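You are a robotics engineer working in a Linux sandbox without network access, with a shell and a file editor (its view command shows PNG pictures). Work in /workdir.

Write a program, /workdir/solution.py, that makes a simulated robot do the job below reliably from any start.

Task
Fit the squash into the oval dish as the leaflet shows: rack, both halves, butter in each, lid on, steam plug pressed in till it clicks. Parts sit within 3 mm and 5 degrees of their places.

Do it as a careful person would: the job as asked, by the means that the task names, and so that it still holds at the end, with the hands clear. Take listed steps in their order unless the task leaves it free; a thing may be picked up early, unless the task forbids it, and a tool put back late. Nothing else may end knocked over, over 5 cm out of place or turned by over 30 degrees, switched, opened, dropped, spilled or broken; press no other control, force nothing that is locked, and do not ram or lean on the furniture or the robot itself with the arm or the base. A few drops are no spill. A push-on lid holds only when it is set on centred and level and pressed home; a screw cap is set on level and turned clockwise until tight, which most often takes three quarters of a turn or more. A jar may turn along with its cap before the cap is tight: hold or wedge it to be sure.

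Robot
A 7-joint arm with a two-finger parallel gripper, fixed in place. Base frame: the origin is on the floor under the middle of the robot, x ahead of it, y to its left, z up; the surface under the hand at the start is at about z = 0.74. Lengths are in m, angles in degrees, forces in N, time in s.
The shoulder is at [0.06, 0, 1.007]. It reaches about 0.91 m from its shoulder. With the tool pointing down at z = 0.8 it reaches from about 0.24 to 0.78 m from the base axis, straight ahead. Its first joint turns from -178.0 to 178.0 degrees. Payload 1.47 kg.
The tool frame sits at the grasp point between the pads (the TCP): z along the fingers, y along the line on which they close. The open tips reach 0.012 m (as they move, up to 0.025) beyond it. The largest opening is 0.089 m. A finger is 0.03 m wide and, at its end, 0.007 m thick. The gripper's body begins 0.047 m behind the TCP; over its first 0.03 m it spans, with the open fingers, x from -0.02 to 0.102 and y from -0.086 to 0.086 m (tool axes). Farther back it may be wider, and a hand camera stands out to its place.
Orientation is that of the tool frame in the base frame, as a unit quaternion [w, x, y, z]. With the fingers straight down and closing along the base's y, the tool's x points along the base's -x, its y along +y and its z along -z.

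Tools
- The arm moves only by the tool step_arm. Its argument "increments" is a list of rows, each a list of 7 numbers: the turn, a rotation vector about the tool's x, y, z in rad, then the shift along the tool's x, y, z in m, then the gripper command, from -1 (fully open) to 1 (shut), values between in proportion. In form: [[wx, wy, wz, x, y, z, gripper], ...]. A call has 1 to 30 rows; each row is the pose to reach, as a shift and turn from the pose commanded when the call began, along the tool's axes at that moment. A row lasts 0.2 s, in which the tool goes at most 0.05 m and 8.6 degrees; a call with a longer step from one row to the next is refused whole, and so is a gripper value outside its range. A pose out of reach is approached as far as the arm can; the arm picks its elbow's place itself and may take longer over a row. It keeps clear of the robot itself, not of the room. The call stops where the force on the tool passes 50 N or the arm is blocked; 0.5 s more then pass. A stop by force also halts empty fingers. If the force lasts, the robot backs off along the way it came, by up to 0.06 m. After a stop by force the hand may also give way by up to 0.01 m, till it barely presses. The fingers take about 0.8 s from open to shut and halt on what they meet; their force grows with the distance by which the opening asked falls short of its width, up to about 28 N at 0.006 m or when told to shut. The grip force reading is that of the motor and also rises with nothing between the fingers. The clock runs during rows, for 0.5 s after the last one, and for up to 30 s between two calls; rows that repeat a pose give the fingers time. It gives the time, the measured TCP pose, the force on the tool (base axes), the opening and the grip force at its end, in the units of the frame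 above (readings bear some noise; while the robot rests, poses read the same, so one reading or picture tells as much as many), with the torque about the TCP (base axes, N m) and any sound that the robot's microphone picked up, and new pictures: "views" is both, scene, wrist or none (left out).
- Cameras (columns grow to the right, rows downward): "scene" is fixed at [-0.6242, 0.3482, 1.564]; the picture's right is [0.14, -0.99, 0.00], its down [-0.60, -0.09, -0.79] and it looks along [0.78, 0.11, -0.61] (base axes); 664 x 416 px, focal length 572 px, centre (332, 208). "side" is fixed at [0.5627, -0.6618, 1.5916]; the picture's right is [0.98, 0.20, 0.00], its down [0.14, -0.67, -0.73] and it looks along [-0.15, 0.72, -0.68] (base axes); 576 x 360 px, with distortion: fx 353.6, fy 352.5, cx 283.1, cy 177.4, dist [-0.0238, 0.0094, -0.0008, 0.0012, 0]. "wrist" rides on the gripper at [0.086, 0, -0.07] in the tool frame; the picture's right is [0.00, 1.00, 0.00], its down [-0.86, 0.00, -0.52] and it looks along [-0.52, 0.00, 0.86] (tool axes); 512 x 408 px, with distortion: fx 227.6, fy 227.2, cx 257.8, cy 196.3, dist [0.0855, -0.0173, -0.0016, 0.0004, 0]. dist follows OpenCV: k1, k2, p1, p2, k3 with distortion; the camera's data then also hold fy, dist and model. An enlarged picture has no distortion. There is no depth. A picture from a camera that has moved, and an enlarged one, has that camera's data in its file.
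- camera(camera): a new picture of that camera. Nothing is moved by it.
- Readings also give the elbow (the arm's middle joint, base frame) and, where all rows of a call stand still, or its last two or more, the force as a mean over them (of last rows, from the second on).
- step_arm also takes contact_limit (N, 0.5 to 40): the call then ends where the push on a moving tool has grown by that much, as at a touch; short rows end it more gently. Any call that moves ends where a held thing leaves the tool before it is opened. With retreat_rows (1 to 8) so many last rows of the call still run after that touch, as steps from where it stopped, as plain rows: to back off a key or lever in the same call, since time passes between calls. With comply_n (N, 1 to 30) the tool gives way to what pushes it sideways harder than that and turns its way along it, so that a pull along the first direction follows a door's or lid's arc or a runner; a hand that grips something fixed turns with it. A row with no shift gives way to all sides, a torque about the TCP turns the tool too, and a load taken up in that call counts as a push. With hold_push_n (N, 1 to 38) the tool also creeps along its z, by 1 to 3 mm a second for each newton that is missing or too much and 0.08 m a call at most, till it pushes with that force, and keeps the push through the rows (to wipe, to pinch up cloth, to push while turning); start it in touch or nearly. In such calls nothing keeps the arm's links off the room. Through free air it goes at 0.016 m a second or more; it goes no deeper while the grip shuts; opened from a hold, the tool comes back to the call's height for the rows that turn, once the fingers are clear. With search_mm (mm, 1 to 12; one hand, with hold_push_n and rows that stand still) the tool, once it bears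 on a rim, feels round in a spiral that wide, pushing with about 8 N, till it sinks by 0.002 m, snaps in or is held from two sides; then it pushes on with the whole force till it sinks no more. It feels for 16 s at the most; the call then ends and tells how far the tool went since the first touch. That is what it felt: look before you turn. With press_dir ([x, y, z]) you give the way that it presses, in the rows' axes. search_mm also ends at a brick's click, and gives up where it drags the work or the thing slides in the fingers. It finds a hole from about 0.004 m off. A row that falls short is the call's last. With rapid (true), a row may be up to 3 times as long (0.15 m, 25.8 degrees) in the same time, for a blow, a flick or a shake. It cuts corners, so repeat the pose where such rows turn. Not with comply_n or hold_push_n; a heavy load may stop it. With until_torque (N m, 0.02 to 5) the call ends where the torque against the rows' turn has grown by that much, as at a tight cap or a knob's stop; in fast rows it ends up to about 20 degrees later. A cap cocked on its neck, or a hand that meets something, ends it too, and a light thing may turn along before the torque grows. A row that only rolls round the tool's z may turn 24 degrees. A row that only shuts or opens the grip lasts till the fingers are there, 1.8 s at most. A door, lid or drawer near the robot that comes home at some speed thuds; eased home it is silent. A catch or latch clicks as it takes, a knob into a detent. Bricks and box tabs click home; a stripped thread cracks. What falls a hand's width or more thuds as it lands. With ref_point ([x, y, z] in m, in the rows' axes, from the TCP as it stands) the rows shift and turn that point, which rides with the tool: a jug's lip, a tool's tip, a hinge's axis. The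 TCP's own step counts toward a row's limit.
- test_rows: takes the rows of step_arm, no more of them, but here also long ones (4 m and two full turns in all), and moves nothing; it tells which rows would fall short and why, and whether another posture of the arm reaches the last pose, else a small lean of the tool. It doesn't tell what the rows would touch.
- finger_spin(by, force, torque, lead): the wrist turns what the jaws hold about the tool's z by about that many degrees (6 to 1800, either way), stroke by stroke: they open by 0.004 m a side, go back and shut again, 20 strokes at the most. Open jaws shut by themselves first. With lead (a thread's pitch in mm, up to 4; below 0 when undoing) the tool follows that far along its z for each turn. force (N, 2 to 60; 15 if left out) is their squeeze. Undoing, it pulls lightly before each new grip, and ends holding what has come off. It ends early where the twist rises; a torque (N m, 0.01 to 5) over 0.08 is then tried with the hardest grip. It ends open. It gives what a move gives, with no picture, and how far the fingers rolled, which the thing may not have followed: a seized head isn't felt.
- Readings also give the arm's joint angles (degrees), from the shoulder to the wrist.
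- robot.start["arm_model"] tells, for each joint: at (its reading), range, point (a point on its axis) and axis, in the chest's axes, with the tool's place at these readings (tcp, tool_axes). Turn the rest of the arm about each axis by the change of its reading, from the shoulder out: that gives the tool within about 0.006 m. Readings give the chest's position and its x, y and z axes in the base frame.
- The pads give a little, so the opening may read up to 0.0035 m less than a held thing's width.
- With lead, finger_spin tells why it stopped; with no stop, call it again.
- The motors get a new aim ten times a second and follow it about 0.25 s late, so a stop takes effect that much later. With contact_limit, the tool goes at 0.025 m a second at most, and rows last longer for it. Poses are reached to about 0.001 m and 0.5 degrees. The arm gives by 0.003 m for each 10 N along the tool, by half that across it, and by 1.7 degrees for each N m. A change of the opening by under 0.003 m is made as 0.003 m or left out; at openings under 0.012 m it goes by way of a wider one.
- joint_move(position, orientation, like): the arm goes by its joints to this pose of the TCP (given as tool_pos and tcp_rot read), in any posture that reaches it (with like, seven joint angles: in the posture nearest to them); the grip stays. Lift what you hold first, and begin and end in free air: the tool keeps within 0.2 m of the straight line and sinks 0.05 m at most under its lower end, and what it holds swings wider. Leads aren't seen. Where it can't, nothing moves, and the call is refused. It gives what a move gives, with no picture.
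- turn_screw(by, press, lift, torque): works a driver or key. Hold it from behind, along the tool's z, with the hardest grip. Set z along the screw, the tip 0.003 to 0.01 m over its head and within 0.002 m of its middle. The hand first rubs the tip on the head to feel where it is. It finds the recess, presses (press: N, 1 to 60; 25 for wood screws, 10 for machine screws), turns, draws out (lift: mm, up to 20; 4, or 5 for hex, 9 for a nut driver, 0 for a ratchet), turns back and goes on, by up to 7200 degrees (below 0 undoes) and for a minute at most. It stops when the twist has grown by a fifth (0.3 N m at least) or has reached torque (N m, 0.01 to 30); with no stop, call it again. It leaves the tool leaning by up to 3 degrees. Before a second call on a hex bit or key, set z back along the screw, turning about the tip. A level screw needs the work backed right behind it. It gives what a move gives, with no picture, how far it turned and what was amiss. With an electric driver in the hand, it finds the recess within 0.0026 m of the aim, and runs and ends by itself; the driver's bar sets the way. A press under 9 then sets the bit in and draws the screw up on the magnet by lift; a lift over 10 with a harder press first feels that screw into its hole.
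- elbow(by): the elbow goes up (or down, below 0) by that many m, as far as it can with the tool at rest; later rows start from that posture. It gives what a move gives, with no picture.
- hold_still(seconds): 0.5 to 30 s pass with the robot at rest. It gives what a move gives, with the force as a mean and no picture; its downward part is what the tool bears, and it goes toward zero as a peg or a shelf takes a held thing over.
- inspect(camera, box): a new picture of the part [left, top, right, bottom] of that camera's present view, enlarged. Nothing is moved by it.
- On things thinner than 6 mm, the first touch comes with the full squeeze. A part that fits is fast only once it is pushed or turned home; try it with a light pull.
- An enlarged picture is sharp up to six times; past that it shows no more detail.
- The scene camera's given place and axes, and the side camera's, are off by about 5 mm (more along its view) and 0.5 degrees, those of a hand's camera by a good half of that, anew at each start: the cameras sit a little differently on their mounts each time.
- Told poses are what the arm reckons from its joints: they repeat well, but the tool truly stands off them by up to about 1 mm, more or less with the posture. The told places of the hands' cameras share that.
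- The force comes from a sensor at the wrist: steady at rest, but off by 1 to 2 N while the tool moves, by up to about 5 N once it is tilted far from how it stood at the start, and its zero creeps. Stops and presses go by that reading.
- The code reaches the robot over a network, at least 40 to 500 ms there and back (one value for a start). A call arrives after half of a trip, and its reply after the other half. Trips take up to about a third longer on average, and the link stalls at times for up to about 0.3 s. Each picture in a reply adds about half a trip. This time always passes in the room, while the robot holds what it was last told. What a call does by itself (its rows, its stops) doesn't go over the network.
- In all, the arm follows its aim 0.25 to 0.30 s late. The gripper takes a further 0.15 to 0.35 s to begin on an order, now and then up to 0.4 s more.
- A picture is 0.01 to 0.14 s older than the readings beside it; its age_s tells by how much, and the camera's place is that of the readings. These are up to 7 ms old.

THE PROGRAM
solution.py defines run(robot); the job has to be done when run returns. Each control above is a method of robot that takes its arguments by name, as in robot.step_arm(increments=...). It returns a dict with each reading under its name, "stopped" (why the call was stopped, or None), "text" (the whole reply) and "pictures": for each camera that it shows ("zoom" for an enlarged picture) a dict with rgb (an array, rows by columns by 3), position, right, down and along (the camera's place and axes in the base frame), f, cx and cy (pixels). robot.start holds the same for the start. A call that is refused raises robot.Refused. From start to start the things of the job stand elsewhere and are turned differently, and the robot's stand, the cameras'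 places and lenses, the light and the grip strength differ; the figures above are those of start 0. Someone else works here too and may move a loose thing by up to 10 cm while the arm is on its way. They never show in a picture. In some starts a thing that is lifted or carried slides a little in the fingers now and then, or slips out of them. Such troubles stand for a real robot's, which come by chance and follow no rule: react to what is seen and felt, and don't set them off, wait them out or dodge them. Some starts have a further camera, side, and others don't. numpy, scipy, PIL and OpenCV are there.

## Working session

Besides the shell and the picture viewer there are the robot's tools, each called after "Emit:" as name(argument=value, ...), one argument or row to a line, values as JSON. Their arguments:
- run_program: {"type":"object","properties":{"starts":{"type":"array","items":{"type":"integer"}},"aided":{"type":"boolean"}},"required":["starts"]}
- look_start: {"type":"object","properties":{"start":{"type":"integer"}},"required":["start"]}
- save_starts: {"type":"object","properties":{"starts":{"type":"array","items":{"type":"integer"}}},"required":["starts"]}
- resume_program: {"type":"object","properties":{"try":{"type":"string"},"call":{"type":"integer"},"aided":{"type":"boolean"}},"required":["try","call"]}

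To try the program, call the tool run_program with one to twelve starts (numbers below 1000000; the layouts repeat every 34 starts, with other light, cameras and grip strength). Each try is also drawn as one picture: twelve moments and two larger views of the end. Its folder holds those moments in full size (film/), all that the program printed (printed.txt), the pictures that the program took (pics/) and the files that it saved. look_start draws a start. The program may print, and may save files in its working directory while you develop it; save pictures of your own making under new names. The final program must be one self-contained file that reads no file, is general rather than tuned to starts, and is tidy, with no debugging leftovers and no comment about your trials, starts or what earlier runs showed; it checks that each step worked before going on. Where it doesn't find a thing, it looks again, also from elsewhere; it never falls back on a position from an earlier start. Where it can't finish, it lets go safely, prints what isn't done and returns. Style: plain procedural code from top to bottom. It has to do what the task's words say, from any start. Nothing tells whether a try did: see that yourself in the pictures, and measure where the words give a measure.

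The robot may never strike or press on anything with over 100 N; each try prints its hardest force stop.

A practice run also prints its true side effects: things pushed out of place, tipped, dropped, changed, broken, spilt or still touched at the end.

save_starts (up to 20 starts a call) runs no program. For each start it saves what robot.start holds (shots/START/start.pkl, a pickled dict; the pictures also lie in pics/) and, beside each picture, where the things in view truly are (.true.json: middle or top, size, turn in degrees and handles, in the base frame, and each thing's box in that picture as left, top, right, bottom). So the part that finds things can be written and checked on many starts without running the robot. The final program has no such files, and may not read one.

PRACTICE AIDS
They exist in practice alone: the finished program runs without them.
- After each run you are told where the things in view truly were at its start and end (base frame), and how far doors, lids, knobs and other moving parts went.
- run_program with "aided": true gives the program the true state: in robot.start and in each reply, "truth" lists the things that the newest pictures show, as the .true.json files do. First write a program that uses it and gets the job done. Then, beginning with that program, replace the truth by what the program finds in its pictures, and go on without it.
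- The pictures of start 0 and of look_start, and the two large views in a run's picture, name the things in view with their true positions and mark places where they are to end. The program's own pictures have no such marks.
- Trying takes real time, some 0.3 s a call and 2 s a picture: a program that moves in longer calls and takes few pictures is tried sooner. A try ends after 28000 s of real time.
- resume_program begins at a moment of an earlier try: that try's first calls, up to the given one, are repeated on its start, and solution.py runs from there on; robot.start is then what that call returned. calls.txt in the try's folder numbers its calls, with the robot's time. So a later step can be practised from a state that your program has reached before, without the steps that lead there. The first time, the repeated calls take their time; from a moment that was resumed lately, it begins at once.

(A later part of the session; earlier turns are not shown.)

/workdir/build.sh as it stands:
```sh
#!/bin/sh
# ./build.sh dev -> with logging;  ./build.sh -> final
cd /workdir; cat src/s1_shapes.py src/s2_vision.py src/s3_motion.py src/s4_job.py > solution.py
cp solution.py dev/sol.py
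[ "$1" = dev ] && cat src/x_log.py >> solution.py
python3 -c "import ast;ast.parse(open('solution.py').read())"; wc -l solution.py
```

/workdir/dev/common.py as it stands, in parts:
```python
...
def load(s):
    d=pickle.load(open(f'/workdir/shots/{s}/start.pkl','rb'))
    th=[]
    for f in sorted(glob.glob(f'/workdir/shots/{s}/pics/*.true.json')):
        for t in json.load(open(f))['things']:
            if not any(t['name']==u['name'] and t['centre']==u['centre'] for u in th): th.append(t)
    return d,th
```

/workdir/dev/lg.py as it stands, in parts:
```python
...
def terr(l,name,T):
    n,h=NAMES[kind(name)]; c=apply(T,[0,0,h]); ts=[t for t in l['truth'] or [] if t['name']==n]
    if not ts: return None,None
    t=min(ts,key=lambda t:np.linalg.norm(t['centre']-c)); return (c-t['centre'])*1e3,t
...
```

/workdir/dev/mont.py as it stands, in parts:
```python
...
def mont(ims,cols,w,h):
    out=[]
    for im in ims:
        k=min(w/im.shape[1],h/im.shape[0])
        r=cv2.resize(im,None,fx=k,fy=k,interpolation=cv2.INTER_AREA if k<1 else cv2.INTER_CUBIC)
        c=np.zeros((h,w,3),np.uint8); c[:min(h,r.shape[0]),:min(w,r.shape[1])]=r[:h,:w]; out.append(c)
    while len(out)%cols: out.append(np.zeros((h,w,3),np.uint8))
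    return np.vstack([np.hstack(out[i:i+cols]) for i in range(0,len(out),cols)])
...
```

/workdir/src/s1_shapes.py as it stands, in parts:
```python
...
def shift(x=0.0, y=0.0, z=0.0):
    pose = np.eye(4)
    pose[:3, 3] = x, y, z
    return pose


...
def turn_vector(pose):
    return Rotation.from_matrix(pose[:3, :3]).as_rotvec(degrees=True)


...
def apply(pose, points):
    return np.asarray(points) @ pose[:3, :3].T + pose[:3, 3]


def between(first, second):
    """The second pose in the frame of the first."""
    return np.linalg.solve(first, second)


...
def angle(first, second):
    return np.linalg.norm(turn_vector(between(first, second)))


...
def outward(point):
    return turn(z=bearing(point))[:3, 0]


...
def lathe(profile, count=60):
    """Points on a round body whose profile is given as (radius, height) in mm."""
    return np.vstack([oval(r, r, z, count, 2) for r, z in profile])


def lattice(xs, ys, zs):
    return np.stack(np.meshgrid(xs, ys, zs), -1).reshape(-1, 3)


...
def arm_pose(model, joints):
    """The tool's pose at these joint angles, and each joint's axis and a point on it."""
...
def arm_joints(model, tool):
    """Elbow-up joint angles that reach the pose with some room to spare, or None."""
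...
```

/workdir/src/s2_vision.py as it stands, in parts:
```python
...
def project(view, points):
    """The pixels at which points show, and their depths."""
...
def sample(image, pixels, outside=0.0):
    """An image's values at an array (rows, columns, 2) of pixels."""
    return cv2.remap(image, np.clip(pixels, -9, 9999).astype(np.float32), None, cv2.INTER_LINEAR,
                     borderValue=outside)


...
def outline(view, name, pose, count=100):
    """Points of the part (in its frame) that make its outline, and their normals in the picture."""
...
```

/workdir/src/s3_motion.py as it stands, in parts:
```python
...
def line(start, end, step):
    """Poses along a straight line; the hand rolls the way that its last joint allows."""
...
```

View /tmp/m1.png

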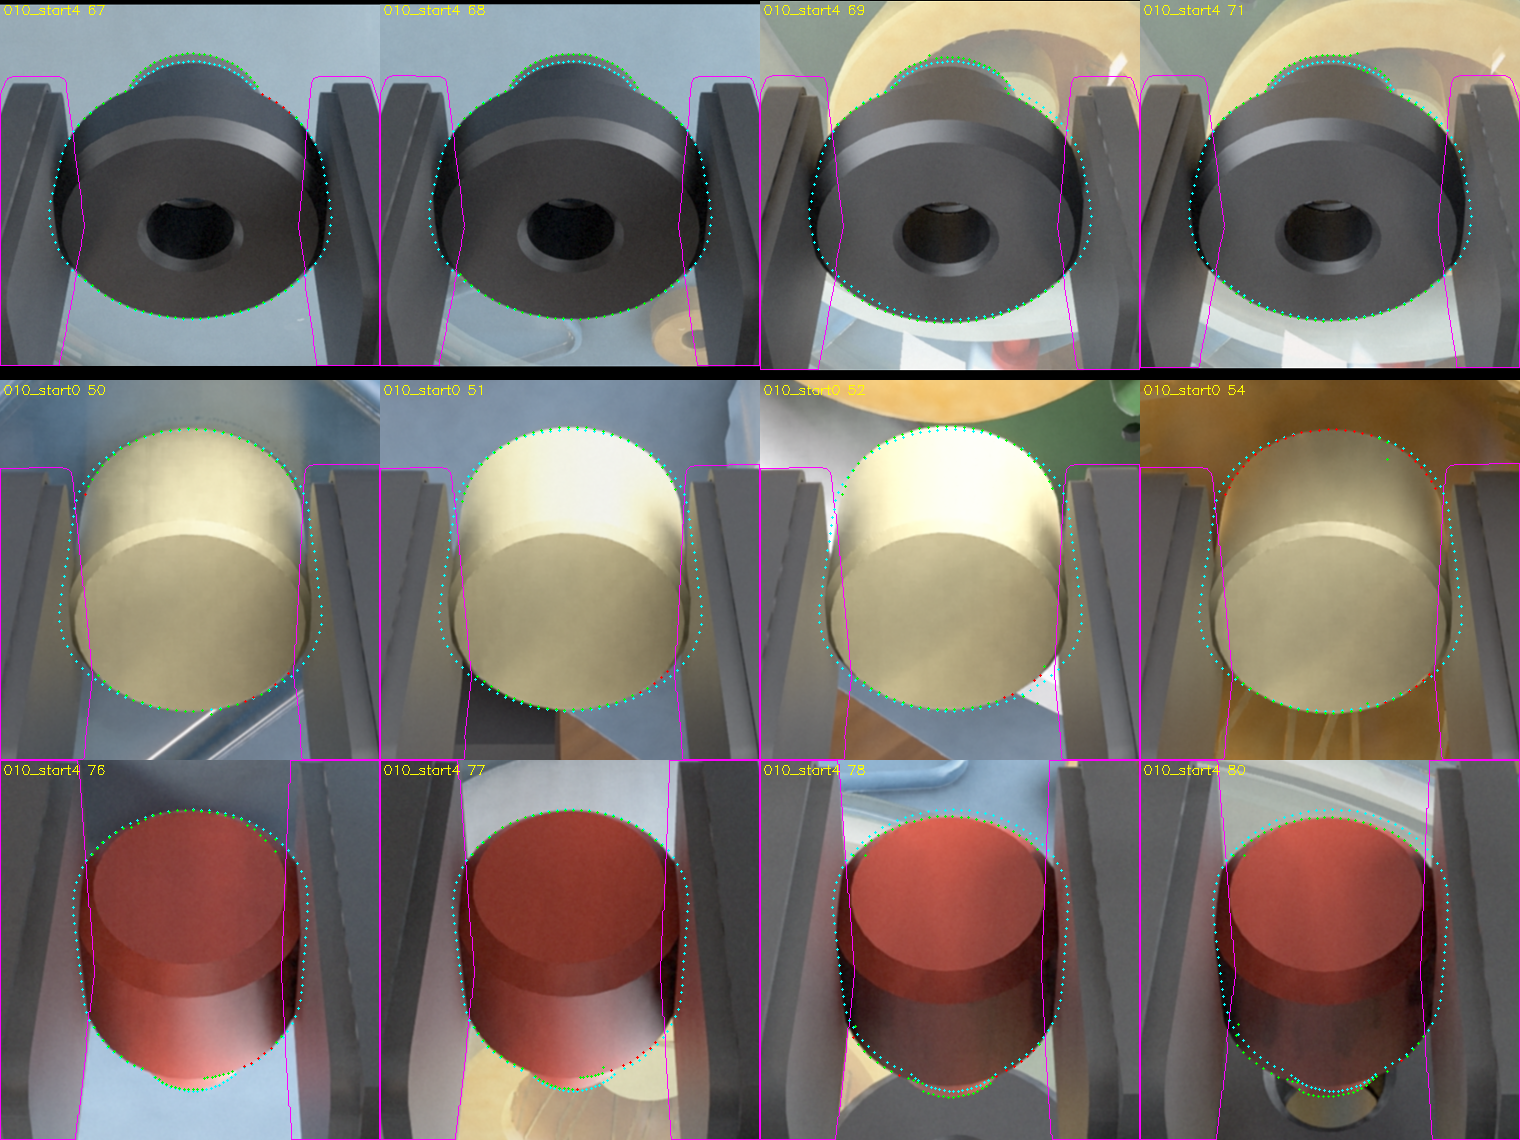

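```bash
cd /workdir && export OMP_NUM_THREADS=1 && cat > /tmp/t2.py <<'EOF'
import sys; sys.path.insert(0,'/workdir')
from dev.lg import *
def show(r,a,b):
    L=LOG(r); last=None
    for k,(n,c) in enumerate(L['calls'],1):
        if a<=k<=b and 'joint angles' in c:
            j=np.array(c['joint angles'])
            if last is None or abs(j-last).max()>8 or c.get('stopped'): print(k,n,np.round(np.array(c['tool_pos'])*1e3).astype(int),np.round(j).astype(int),c['force'],(c.get('stopped') or '')[:40])
            last=j
show('010_start11',1,60)
print()
show('010_start4',E('010_start4',73)['call'],E('010_start4',88)['call'])
EOF
python3 /tmp/t2.py | tr -s ' '; grep -v '^$' runs/010_start4/printed.txt | grep -A32 'fit_part lid' | cut -c1-200 | tr -s ' '
```

```text
1 step_arm [ 123 397 1099] [ 79 -15 2 110 0 84 -100] [-0.1, -0.5, -0.7] 
2 joint_move [ 422 213 1100] [ 32 -11 -2 107 0 84 0] [0.2, -0.1, -0.3] 
3 step_arm [ 303 472 1060] [ 46 -9 16 120 3 44 -3] [-0.1, 0.3, -0.3] 
5 step_arm [ 518 269 1060] [ 29 -8 1 120 0 43 0] [-0.4, 0.1, 0.0] 
7 step_arm [ 591 -13 1060] [ 12 -8 -13 119 -3 44 2] [-0.5, -0.4, 0.1] 
9 step_arm [ 832 -107 869] [ -5 53 -4 63 4 39 -72] [-0.4, -0.7, -0.1] 
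11 step_arm [806 -98 856] [ -1 44 -3 92 34 -2 -30] [-1.5, -0.6, -0.3] 
13 step_arm [ 830 -102 869] [ 12 57 -34 63 38 43 52] [-0.3, -0.4, -0.3] 
15 step_arm [ 828 -106 916] [ 6 51 -25 62 26 46 -12] [-0.1, -0.4, 0.0] 
17 step_arm [475 263 978] [ 43 -12 -10 137 -4 30 3] [-0.1, -0.3, -0.1] 
19 step_arm [ 830 -104 912] [ 6 52 -25 61 25 46 -11] [-0.6, -0.8, -0.1] 
21 step_arm [ 873 -103 856] [ 22 73 -50 56 20 31 43] [-1.1, -1.1, 0.0] 
29 step_arm [ 877 -104 886] [ 20 73 -53 50 21 39 41] [-0.5, -0.9, -0.7] 
31 step_arm [511 297 882] [110 62 -78 110 18 53 82] [-0.9, -0.8, -0.8] 
36 step_arm [510 294 798] [107 68 -69 111 23 46 84] [-1.1, -1.3, -0.7] stopped in row 15: the force on the tool
40 step_arm [474 264 974] [ 161 17 -129 136 24 32 -18] [-0.4, -0.3, -0.4] 
42 step_arm [475 263 916] [ 151 10 -117 141 25 20 -18] [-0.1, 0.0, -0.3] 
44 step_arm [513 291 855] [ 164 -32 -125 109 -32 56 13] [0.2, -0.3, -0.2] 
52 step_arm [513 291 884] [ 160 -34 -117 106 -34 62 14] [0.5, -0.4, -1.6] 
57 step_arm [516 289 810] [ 164 -40 -125 110 -41 53 18] [0.5, -0.3, -1.0] 
59 step_arm [516 290 799] [ 165 -41 -126 109 -42 52 19] [0.0, -0.5, 0.0] stopped in row 15: the force on the tool

176 step_arm [129 298 910] [ 96 -32 -14 156 -18 55 -93] [0.1, 0.2, 0.4] 
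177 step_arm [130 297 805] [ 93 -14 -15 163 -23 30 -90] [0.1, 0.5, 0.2] 
179 step_arm [130 296 769] [ 92 -6 -15 164 -26 21 -87] [0.2, 0.0, 0.7] 
183 step_arm [130 297 913] [ 95 -32 -13 155 -18 56 -94] [0.0, -0.1, 0.4] 
185 step_arm [395 356 929] [ 162 -60 -123 90 24 91 -119] [-1.8, 2.2, 1.1] 
190 step_arm [394 356 892] [ 163 -64 -125 90 22 90 -122] [-2.2, 2.6, 1.2] stopped in row 11: the force on the tool
191 step_arm [394 357 891] [ 163 -64 -125 90 22 90 -122] [-2.1, 2.7, 1.1] stopped in row 4: the force on the tool 
194 step_arm [129 297 912] [ 93 -32 -11 155 -17 55 -94] [0.1, 0.3, 0.0] 
196 step_arm [130 296 795] [ 90 -12 -12 164 -22 27 -90] [0.0, 0.0, 0.2] 
199 step_arm [130 296 769] [ 88 -6 -11 164 -26 20 -87] [0.1, -0.1, 0.8] stopped in row 16: the force on the tool
201 step_arm [130 296 910] [ 91 -32 -9 156 -16 54 -96] [0.0, 0.2, 0.3] 
203 step_arm [135 279 917] [ 69 -48 7 168 8 45 -6] [0.2, 0.2, 0.8] 
205 step_arm [130 295 910] [ 92 -32 -10 156 -16 55 -95] [0.2, -0.1, 0.6] 
206 step_arm [131 294 804] [ 89 -14 -11 164 -21 30 -91] [-0.1, -0.1, 0.5] 
208 step_arm [130 294 769] [ 87 -6 -10 164 -25 20 -88] [0.1, 0.0, 0.3] 
212 step_arm [130 294 914] [ 92 -32 -10 156 -16 55 -96] [0.3, 0.7, 0.4] 
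 269.4 fit_part lid -> True
 272.4 measure locate plug pics [73] share 1.00 [141.6 298.6 751. ] tilt 90.0 ERR [-0.4 0.6 -0. ] ttilt 90
 272.4 in_place plug False off [-236.1 -67.2 -117. ]
 272.4 plan_move plug take [129.7 297. 769.2] lean 8 roll 111 put [394.9 356.9 888. ] lean 82 roll 103 w 22
 283.2 measure take plug pics [73, 74] share 0.99 [141.5 298.6 750.9] tilt 90.0 ERR [-0.5 0.6 -0.1] ttilt 90
 285.9 measure take plug pics [73, 75] share 0.90 [141.5 298.6 750.8] tilt 90.0 ERR [-0.5 0.6 -0.2] ttilt 90
 287.8 fit take plug pics [76] share 0.89 [141.1 298.3 750.8] tilt 89.9 ERR [-0.9 0.3 -0.2] ttilt 90
 287.8 take plug True gap 0.0221 grip 27.8 call 182 [91.8, -5.6, -14.9, 163.8, -26.0, 20.7, -86.8]
 291.0 check_hold True pic 77 gap 0.0221 [140.9 299.3 895. ] tilt 89.9 ERR [-0.1 0.3 0. ] ttilt 90 inhand [-10.4 0.6 19.7]
 296.4 check_hold True pic 78 gap 0.0221 [379.9 365.1 917.9] tilt 0.3 ERR [-0.1 1.1 -0.1] ttilt 0 inhand [-10.4 0.6 19.7]
 296.4 fit target_stayed lid pics [79] share 0.70 [377.1 366.7 837.3] tilt 0.0 ERR [0.1 0.7 0.3] ttilt 0 dyaw -0.5
 296.4 target_stayed -> True
 298.8 check_hold True pic 80 gap 0.0221 [379.2 365.9 888.5] tilt 0.6 ERR [0.2 0.9 0.5] ttilt 1 inhand [-10.4 0.6 19.7]
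 301.8 call 190 STOP stopped in row 11: the force on the tool changed by as much as was asked; the commanded po heard None F [-2.2, 2.6, 1.2] [0.3938, 0.3563, 0.8921]
 303.1 call 191 STOP stopped in row 4: the force on the tool changed by as much as was asked; the commanded pos heard None F [-2.1, 2.7, 1.1] [0.3939, 0.3568, 0.8914]
 303.1 set_down False off [-0.6 0.3 3.9] F [-2.1 2.7 1.1] [162.9, -63.9, -125.3, 90.1, 22.0, 89.6, -121.6]
 304.5 check_hold True pic 81 gap 0.0221 [379.2 366.2 921. ] tilt 0.1 ERR [0.2 1.2 1. ] ttilt 0 inhand [-10.4 0.6 19.7]
 309.9 check_hold True pic 82 gap 0.0221 [140.7 299.3 893.9] tilt 89.9 ERR [-0.3 0.3 -0.1] ttilt 90 inhand [-10.4 0.6 19.7]
 316.9 check_hold True pic 83 gap 0.0221 [141.6 298.2 763.9] tilt 89.9 ERR [-0.4 0.2 -0.1] ttilt 90 inhand [-10.4 0.6 19.7]
 320.9 call 199 STOP stopped in row 16: the force on the tool changed by as much as was asked; the commanded po heard None F [0.1, -0.1, 0.8] [0.1299, 0.2965, 0.7689]
 320.9 set_down True off [ 0.2 0.4 -0. ] F [ 0.1 -0.1 0.8] [88.5, -5.6, -11.4, 164.0, -25.7, 20.3, -86.8]
 320.9 put_back -> None
 325.5 move_part plug -> False
 332.6 measure locate plug pics [84] share 1.00 [141.8 296.2 751. ] tilt 90.0 ERR [-0.2 1.2 -0. ] ttilt 90
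 332.6 in_place plug False off [-235.9 -69.6 -117. ]
 332.6 plan_move plug take [129.8 294.5 769.2] lean 8 roll 111 put [394.9 356.9 888. ] lean 82 roll 103 w 22
 343.5 measure take plug pics [84, 85] share 1.00 [141.7 296.1 750.9] tilt 90.0 ERR [-0.3 1.1 -0.1] ttilt 90
 346.2 measure take plug pics [84, 86] share 0.91 [141.7 296.1 750.9] tilt 90.0 ERR [-0.3 1.1 -0.1] ttilt 90
 348.3 fit take plug pics [87] share 0.89 [140.9 296.2 750.8] tilt 89.9 ERR [-1.1 0.2 -0.2] ttilt 90
 348.3 take plug True gap 0.0216 grip 27.8 call 211 [87.2, -6.0, -10.2, 164.3, -25.1, 20.5, -87.5]
 351.5 check_hold True pic 88 gap 0.0216 [140.8 296.3 895.1] tilt 89.9 ERR [-1.2 0.3 0.1] ttilt 90 inhand [-10.2 0.4 20. ]
 356.9 check_hold True pic 89 gap 0.0216 [379.7 366.7 919.7] tilt 0.3 ERR [0.7 0.7 0.7] ttilt 0 inhand [-10.2 0.4 20. ]
 356.9 fit target_stayed lid pics [90] share 0.00 [377. 366.5 837.3] tilt 0.0 ERR [0. 0.5 0.3] ttilt 0 dyaw -0.5
```

```bash
cd /workdir && export OMP_NUM_THREADS=1 && cat > /tmp/t3.py <<'EOF'
import sys; sys.path.insert(0,'/workdir')
from dev.lg import *
def T(c):
    w,x,y,z=c['tcp_rot']; t=shift(*c['tool_pos']); t[:3,:3]=Rotation.from_quat([x,y,z,w]).as_matrix(); return t
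def track(model,j,poses,ease):
    for tool in poses:
        for _ in range(4):
            now,axes,points=arm_pose(model,j)
            miss=np.append(tool[:3,3]-now[:3,3],0.3*now[:3,:3]@np.radians(turn_vector(between(now,tool))))
            rates=np.hstack([np.cross(axes,now[:3,3]-points),0.3*axes]).T
            j=j+np.degrees(ease*(rates.T@np.linalg.solve(rates*ease@rates.T+1e-5*np.eye(6),miss)))
    return j
for r,s,prs in (('010_start4',4,[(183,185),(192,194),(174,176)]),('010_start11',11,[(2,3),(3,5),(7,9),(11,13),(15,17),(19,21),(29,31),(38,40),(42,44)])):
    m=load(s)[0]['arm_model']; C=LOG(r)['calls']
    def g(a):
        while 'joint angles' not in C[a-1][1]: a-=1
        return C[a-1][1]
    for a,b in prs:
        A,B=g(a),g(b)
        print(a,b,np.round(B['joint angles']),np.round(track(m,np.array(A['joint angles']),line(T(A),T(B),.01),np.ones(7))))
print(m)
EOF
python3 /tmp/t3.py | tr -s ' '
```

```text
183 185 [ 162. -60. -123. 90. 24. 91. -119.] [ 163. -59. -125. 90. 26. 92. -121.]
192 194 [ 93. -32. -11. 155. -17. 55. -94.] [ 94. -32. -12. 155. -17. 55. -94.]
174 176 [ 96. -32. -14. 156. -18. 55. -93.] [ 95. -32. -13. 156. -18. 55. -93.]
2 3 [ 46. -9. 16. 120. 3. 44. -3.] [ 47. -9. 15. 120. 3. 44. -3.]
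3 5 [ 29. -8. 1. 120. 0. 43. -0.] [ 30. -8. 0. 120. -0. 43. 0.]
7 9 [ -5. 53. -4. 63. 4. 39. -72.] [ -5. 53. -5. 63. 5. 39. -72.]
11 13 [ 12. 57. -34. 63. 38. 43. 52.] [ 13. 57. -35. 63. 40. 44. 52.]
15 17 [ 43. -12. -10. 137. -4. 30. 3.] [ 45. -12. -13. 137. -5. 30. 4.]
19 21 [ 22. 73. -50. 56. 20. 31. 43.] [ 22. 73. -51. 57. 21. 31. 43.]
29 31 [110. 62. -78. 110. 18. 53. 82.] [111. 63. -78. 109. 19. 53. 81.]
38 40 [ 161. 17. -129. 136. 24. 32. -18.] [ 162. 17. -130. 136. 23. 32. -17.]
42 44 [ 164. -32. -125. 109. -32. 56. 13.] [ 164. -33. -124. 109. -33. 56. 13.]
{'at': [79.24, -15.05, 1.51, 116.96, 0.33, 77.94, -99.41], 'range': [[-175.0, 175.0], [-116.0, 118.0], [-175.0, 175.0], [-3.0, 181.0], [-175.0, 175.0], [-95.0, 178.0], [-175.0, 175.0]], 'point': [[0.06, 0.0, 0.0], [0.06, 0.0, 0.0], [0.0458, -0.0747, 0.2829], [0.0539, -0.0247, 0.2966], [0.1106, 0.3218, 0.3017], [0.1106, 0.3218, 0.3017], [0.1231, 0.397, 0.2049]], 'axis': [[0.0, 0.0, 1.0], [-0.9824, 0.1866, 0.0], [-0.0485, -0.2551, 0.9657], [-0.9868, 0.1616, -0.0068], [0.1595, 0.9653, -0.2065], [-0.9867, 0.1628, -0.0012], [0.0016, 0.0023, -1.0]], 'slides': [False, False, False, False, False, False, False], 'tcp': [0.1234, 0.3974, 0.0551], 'tool_axes': [[-1.0, -0.0008, -0.0016], [-0.0008, 1.0, 0.0023], [0.0016, 0.0023, -1.0]]}
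```

```bash
cd /workdir && export OMP_NUM_THREADS=1 && cat > /tmp/t4.py <<'EOF'
import sys; sys.path.insert(0,'/workdir')
from dev.lg import *
def T(c):
    w,x,y,z=c['tcp_rot']; t=shift(*c['tool_pos']); t[:3,:3]=Rotation.from_quat([x,y,z,w]).as_matrix(); return t
for r,s,cs in (('010_start5',5,[47,63,86,111]),('010_start0',0,[125,151]),('010_start11',11,[13,15,21,29,31,40,42])):
    m=load(s)[0]['arm_model']; C=LOG(r)['calls']
    for a in cs:
        while 'joint angles' not in C[a-1][1]: a-=1
        c=C[a-1][1]; j=np.array(c['joint angles']); t=T(c); k=arm_joints(m,shift(*(-0.01*outward(t[:3,3])))@t)
        if k is None: print('none'); continue
        mid=arm_pose(m,(j+k)/2)[0]; print(np.round(j),np.round(k),(mid-arm_pose(m,j)[0])[:3,3]*1e3,'%.1f'%angle(mid,t))
EOF
python3 /tmp/t4.py | tr -s ' '
cat > solution.py <<'EOF'
def run(robot):
    print(robot.start['joint angles'], robot.start['elbow'], robot.start['t'])
    for by in (0.3, 0.3):
        try:
            r = robot.elbow(by=by)
            print(r['text'])
        except robot.Refused as e:
            print('refused', e)
EOF
cat runs/010_start11/calls.txt | sed -n '28,33p' | cut -c1-120
```

```text
[ 36. 29. -34. 106. 33. 53. -16.] [ 5. 25. 0. 107. 13. 48. -3.] [ -5.2 -2.4 -11.2] 1.8
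[ 26. 43. -28. 89. 35. 56. -16.] [ 5. 39. 0. 90. 13. 50. -4.] [ -5.1 -3. -10.1] 1.5
[ 56. 39. -20. 92. 6. 45. -38.] [ 40. 37. -0. 92. -11. 46. -28.] [-1.5 -1.8 -4.7] 0.7
[ 27. 57. -25. 63. 34. 65. -3.] [12. 54. 0. 64. 11. 60. 7.] [-3.6 -3.1 -7.9] 1.2
[ 53. 19. 23. 129. -13. 34. -5.] [ 76. 17. 0. 130. -0. 33. -14.] [-0.6 -2.1 -3.5] 0.5
[ 49. 13. 29. 139. -12. 31. -32.] [ 79. 11. -0. 139. -0. 30. -41.] [-0.5 -2. -3.2] 0.5
[ 12. 57. -34. 63. 38. 43. 52.] [-8. 52. -0. 65. -0. 37. 70.] [ -6.8 -6.2 -17.6] 2.5
[ 6. 51. -25. 62. 26. 46. -12.] [-8. 49. 0. 63. 0. 44. -0.] [-2.7 -2.4 -9. ] 1.1
[ 22. 73. -50. 56. 20. 31. 43.] [ -1. 62. -4. 55. -45. 36. 73.] [-13.6 -8.5 -38. ] 5.1
[ 20. 73. -53. 50. 21. 39. 41.] [ -0. 63. -3. 48. -42. 43. 66.] [-12.9 -11.1 -37.1] 4.9
[110. 62. -78. 110. 18. 53. 82.] [ 50. 24. -0. 107. -49. 67. 126.] [ -35.9 -56.9 -107. ] 18.9
[ 161. 17. -129. 136. 24. 32. -18.] [ 33. -11. 0. 137. -1. 29. 1.] [ -16.9 -8.8 -102.5] 13.1
[ 151. 10. -117. 141. 25. 20. -18.] [ 32. -5. -0. 142. 1. 18. -1.] [-12.9 -5. -54.4] 7.1
28 57.5 s camera
29 59.9 s step_arm
30 60.0 s camera
31 65.3 s step_arm
32 65.4 s camera
33 65.6 s camera
```

Emit:
resume_program(
  try="010_start11",
  call=31,
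  aided=true,
)

```text
start 11: the program ran to its end; ended at 68 s after 2 calls; force stops 0; side effects: sq rack is still touched; picture: runs/011_start11/film.png
truly, at the start (base frame, m): oval dish middle [0.515, 0.289, 0.777], turned -49.0 degrees; steaming rack middle [0.876, -0.109, 0.77], turned 137.0 degrees; small squash half middle [0.631, 0.031, 0.765], turned -38.0 degrees; herb butter round middle [0.294, 0.378, 0.753], turned -58.0 degrees; small squash half middle [0.723, 0.167, 0.765], turned 50.0 degrees; herb butter round middle [0.336, 0.405, 0.753], turned -58.0 degrees; domed lid middle [0.231, 0.629, 0.77], turned 85.0 degrees; steam plug middle [0.62, 0.405, 0.751], turned 148.0 degrees; butter saucer middle [0.315, 0.392, 0.744], turned 32.0 degrees; plug stand middle [0.416, 0.468, 0.747], turned -45.0 degrees
truly, at the end (base frame, m): oval dish middle [0.515, 0.289, 0.777], turned -49.0 degrees; steaming rack middle [0.514, 0.292, 0.86], turned 131.0 degrees; small squash half middle [0.631, 0.031, 0.765], turned -38.0 degrees; herb butter round middle [0.294, 0.378, 0.753], turned -58.0 degrees; small squash half middle [0.723, 0.167, 0.765], turned 50.0 degrees; herb butter round middle [0.336, 0.405, 0.753], turned -58.0 degrees; domed lid middle [0.231, 0.629, 0.77], turned 85.0 degrees; steam plug middle [0.62, 0.405, 0.751], turned 148.0 degrees; plug stand middle [0.416, 0.468, 0.747], turned -45.0 degrees; butter saucer middle [0.315, 0.392, 0.744], turned 32.0 degrees; squash leaflet middle [0.774, 0.495, 0.873], turned -47.0 degrees
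[110.5, 61.9, -77.5, 109.5, 18.5, 53.0, 81.7] [0.0159, 0.265, 1.135] 65.3
t: 67.2
tool_pos: [0.512, 0.2959, 0.8831]
tcp_rot: [0.155, 0.841, -0.385, 0.346]
force: [-1.0, -0.7, -1.5]
torque: [0.02, -0.16, 0.12]
finger_gap: 0.0321
grasp_force: 27.6
joint angles: [75.6, 26.8, -30.6, 107.9, -36.7, 59.7, 118.6]
elbow: [0.1291, 0.161, 1.2481]
out of reach, approached as far as the arm can: row 1
chest position: [-0.0, -0.0002, 1.007]
chest axes: [[1.0, 0.0, 0.0], [0.0, 1.0, 0.0], [0.0, 0.0, 1.0]]
t: 68.1
tool_pos: [0.5118, 0.296, 0.8828]
tcp_rot: [0.155, 0.841, -0.385, 0.346]
force: [-0.8, -0.7, -1.3]
torque: [0.04, -0.12, 0.11]
finger_gap: 0.0321
grasp_force: 28.2
joint angles: [75.8, 26.9, -30.7, 107.9, -36.6, 59.7, 118.5]
elbow: [0.1291, 0.161, 1.2481]
out of reach, approached as far as the arm can: row 1
chest position: [-0.0, -0.0002, 1.007]
chest axes: [[1.0, 0.0, 0.0], [0.0, 1.0, 0.0], [0.0, 0.0, 1.0]]
```

```bash
cd /workdir && export OMP_NUM_THREADS=1 && ./build.sh dev && cat > /tmp/t5.py <<'EOF'
import sys; sys.path.insert(0,'/workdir')
from dev.lg import *
r='010_start4'; ims=[]
for i in (79,90,100,153,80,91):
    l=E(r,i); v=V(r,i); P=l['places']['lid']
    im=np.uint8(255*v['rgb'][...,::-1].clip(0,1)**.7).copy()
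    cv2.drawContours(im,cv2.findContours(np.uint8(v['hidden']>.5),1,1)[0],-1,(255,0,255),1)
    for p in project(v,apply(P,outline(v,'lid',P)[0]))[0]: cv2.circle(im,tuple(np.int32(p).tolist()),1,(0,255,255),-1)
    print(i,im.shape,v['f'])
    ims.append(im)
cv2.imwrite('/tmp/m1.png',mont(ims,3,500,400))
EOF
python3 /tmp/t5.py
```

```text
1292 solution.py
79 (410, 512, 3) 987.4
90 (410, 512, 3) 989.0
100 (410, 512, 3) 989.0
153 (410, 512, 3) 996.6
80 (410, 512, 3) 1099.2
91 (410, 512, 3) 1111.7
```

View /tmp/m1.png

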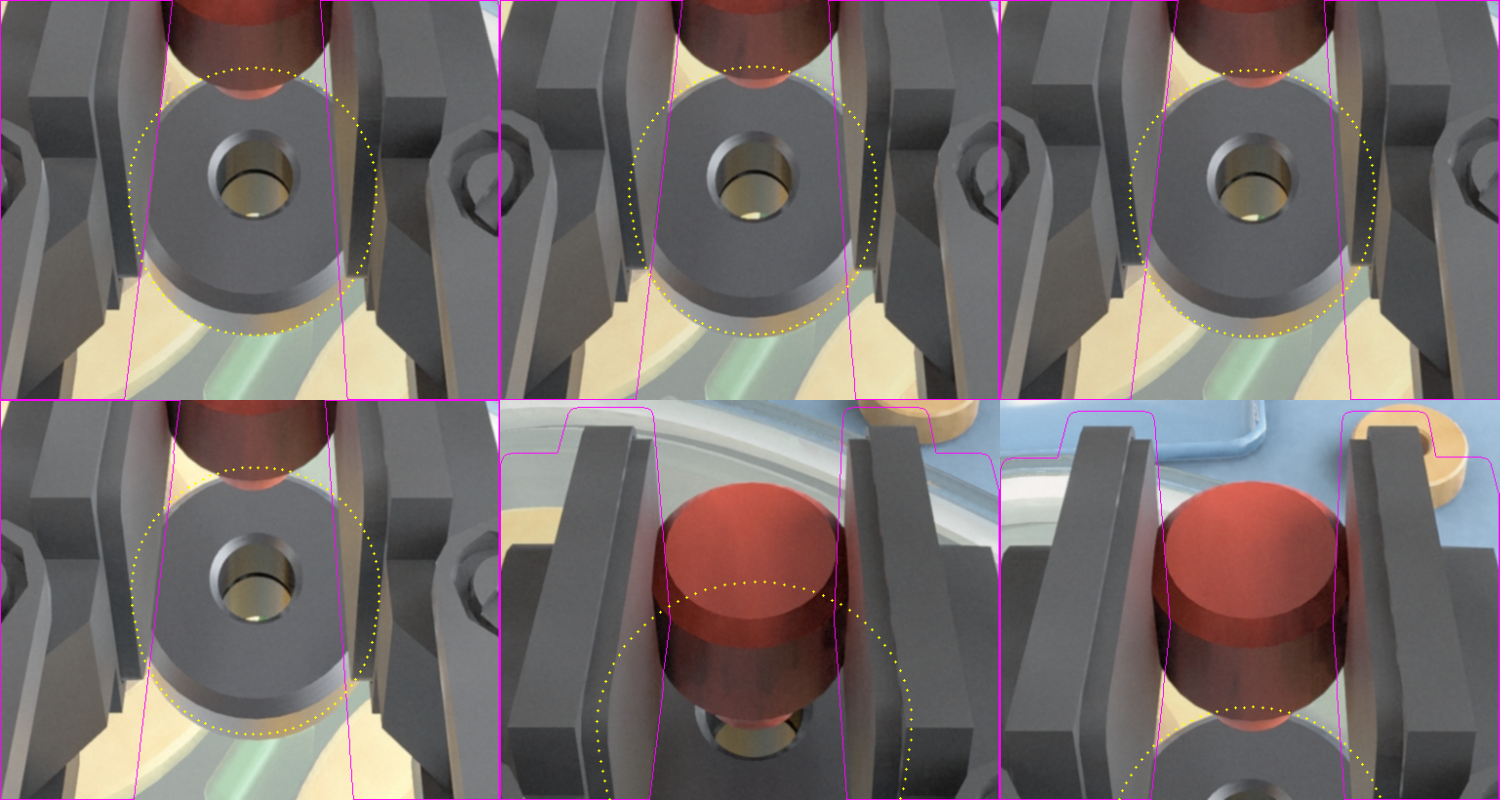

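```bash
cd /workdir && export OMP_NUM_THREADS=1
cat > /tmp/t6.py <<'EOF'
import sys; sys.path.insert(0,'/workdir')
from dev.lg import *
def fit_hole(view, lid, E_):
    steps = np.arange(-20, 21) * 0.0002
    offsets = lattice(steps, steps, [0])
    grey = view["rgb"].mean(2)
    def ring(r, z): return sample(grey, project(view, apply(lid, lathe([(r, z)])) + offsets[:, None])[0])
    score = sum(np.sqrt(abs(ring(r + .25, z) - ring(r - .25, z))).mean(1) for r, z in E_)
    return shift(*offsets[score.argmax()]) @ lid, score.max() / np.median(score), score.max()
r='010_start4'
for i in (79,90,100,153):
    l=E(r,i); v=V(r,i); P=l['places']['lid']
    print([ '%.1f:%.3f'%(a,fit_hole(v,P,[(a,59 if a<7 else 60.5)])[2]) for a in np.arange(5.8,8.3,.2)])
    Q,c,_=fit_hole(v,P,[(6.3,59),(7.8,60.5)]); print((Q-P)[:3,3]*1e3,c,terr(l,'lid',Q)[0],[round(fit_hole(v,shift(*d)@P,[(6.3,59),(7.8,60.5)])[1],2) for d in ((.008,0),(0,.012),(.02,0),(-.02,0),(0,-.03))])
EOF
python3 /tmp/t6.py
```

```text
['5.8:0.281', '6.0:0.299', '6.2:0.378', '6.4:0.354', '6.6:0.284', '6.8:0.288', '7.0:0.311', '7.2:0.313', '7.4:0.300', '7.6:0.295', '7.8:0.217', '8.0:0.188', '8.2:0.176']
[0.  0.4 0. ] 2.4677882 [0.  0.9 0.3] [np.float32(1.6), np.float32(1.37), np.float32(1.35), np.float32(1.5), np.float32(1.57)]
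['5.8:0.295', '6.0:0.312', '6.2:0.392', '6.4:0.363', '6.6:0.300', '6.8:0.304', '7.0:0.334', '7.2:0.326', '7.4:0.312', '7.6:0.301', '7.8:0.223', '8.0:0.200', '8.2:0.188']
[0.2 0.  0. ] 2.5206153 [0.2 0.5 0.3] [np.float32(1.72), np.float32(1.37), np.float32(1.38), np.float32(1.58), np.float32(1.6)]
['5.8:0.289', '6.0:0.309', '6.2:0.379', '6.4:0.364', '6.6:0.290', '6.8:0.291', '7.0:0.313', '7.2:0.311', '7.4:0.301', '7.6:0.289', '7.8:0.216', '8.0:0.192', '8.2:0.178']
[0.2 0.  0. ] 2.5295572 [0.2 0.5 0.3] [np.float32(1.61), np.float32(1.33), np.float32(1.39), np.float32(1.43), np.float32(1.61)]
['5.8:0.301', '6.0:0.317', '6.2:0.410', '6.4:0.379', '6.6:0.297', '6.8:0.312', '7.0:0.333', '7.2:0.318', '7.4:0.311', '7.6:0.296', '7.8:0.225', '8.0:0.206', '8.2:0.186']
[ 0.6 -0.2  0. ] 2.5793667 [-0.4  0.3  0.3] [np.float32(1.69), np.float32(1.4), np.float32(1.31), np.float32(1.62), np.float32(1.62)]
```

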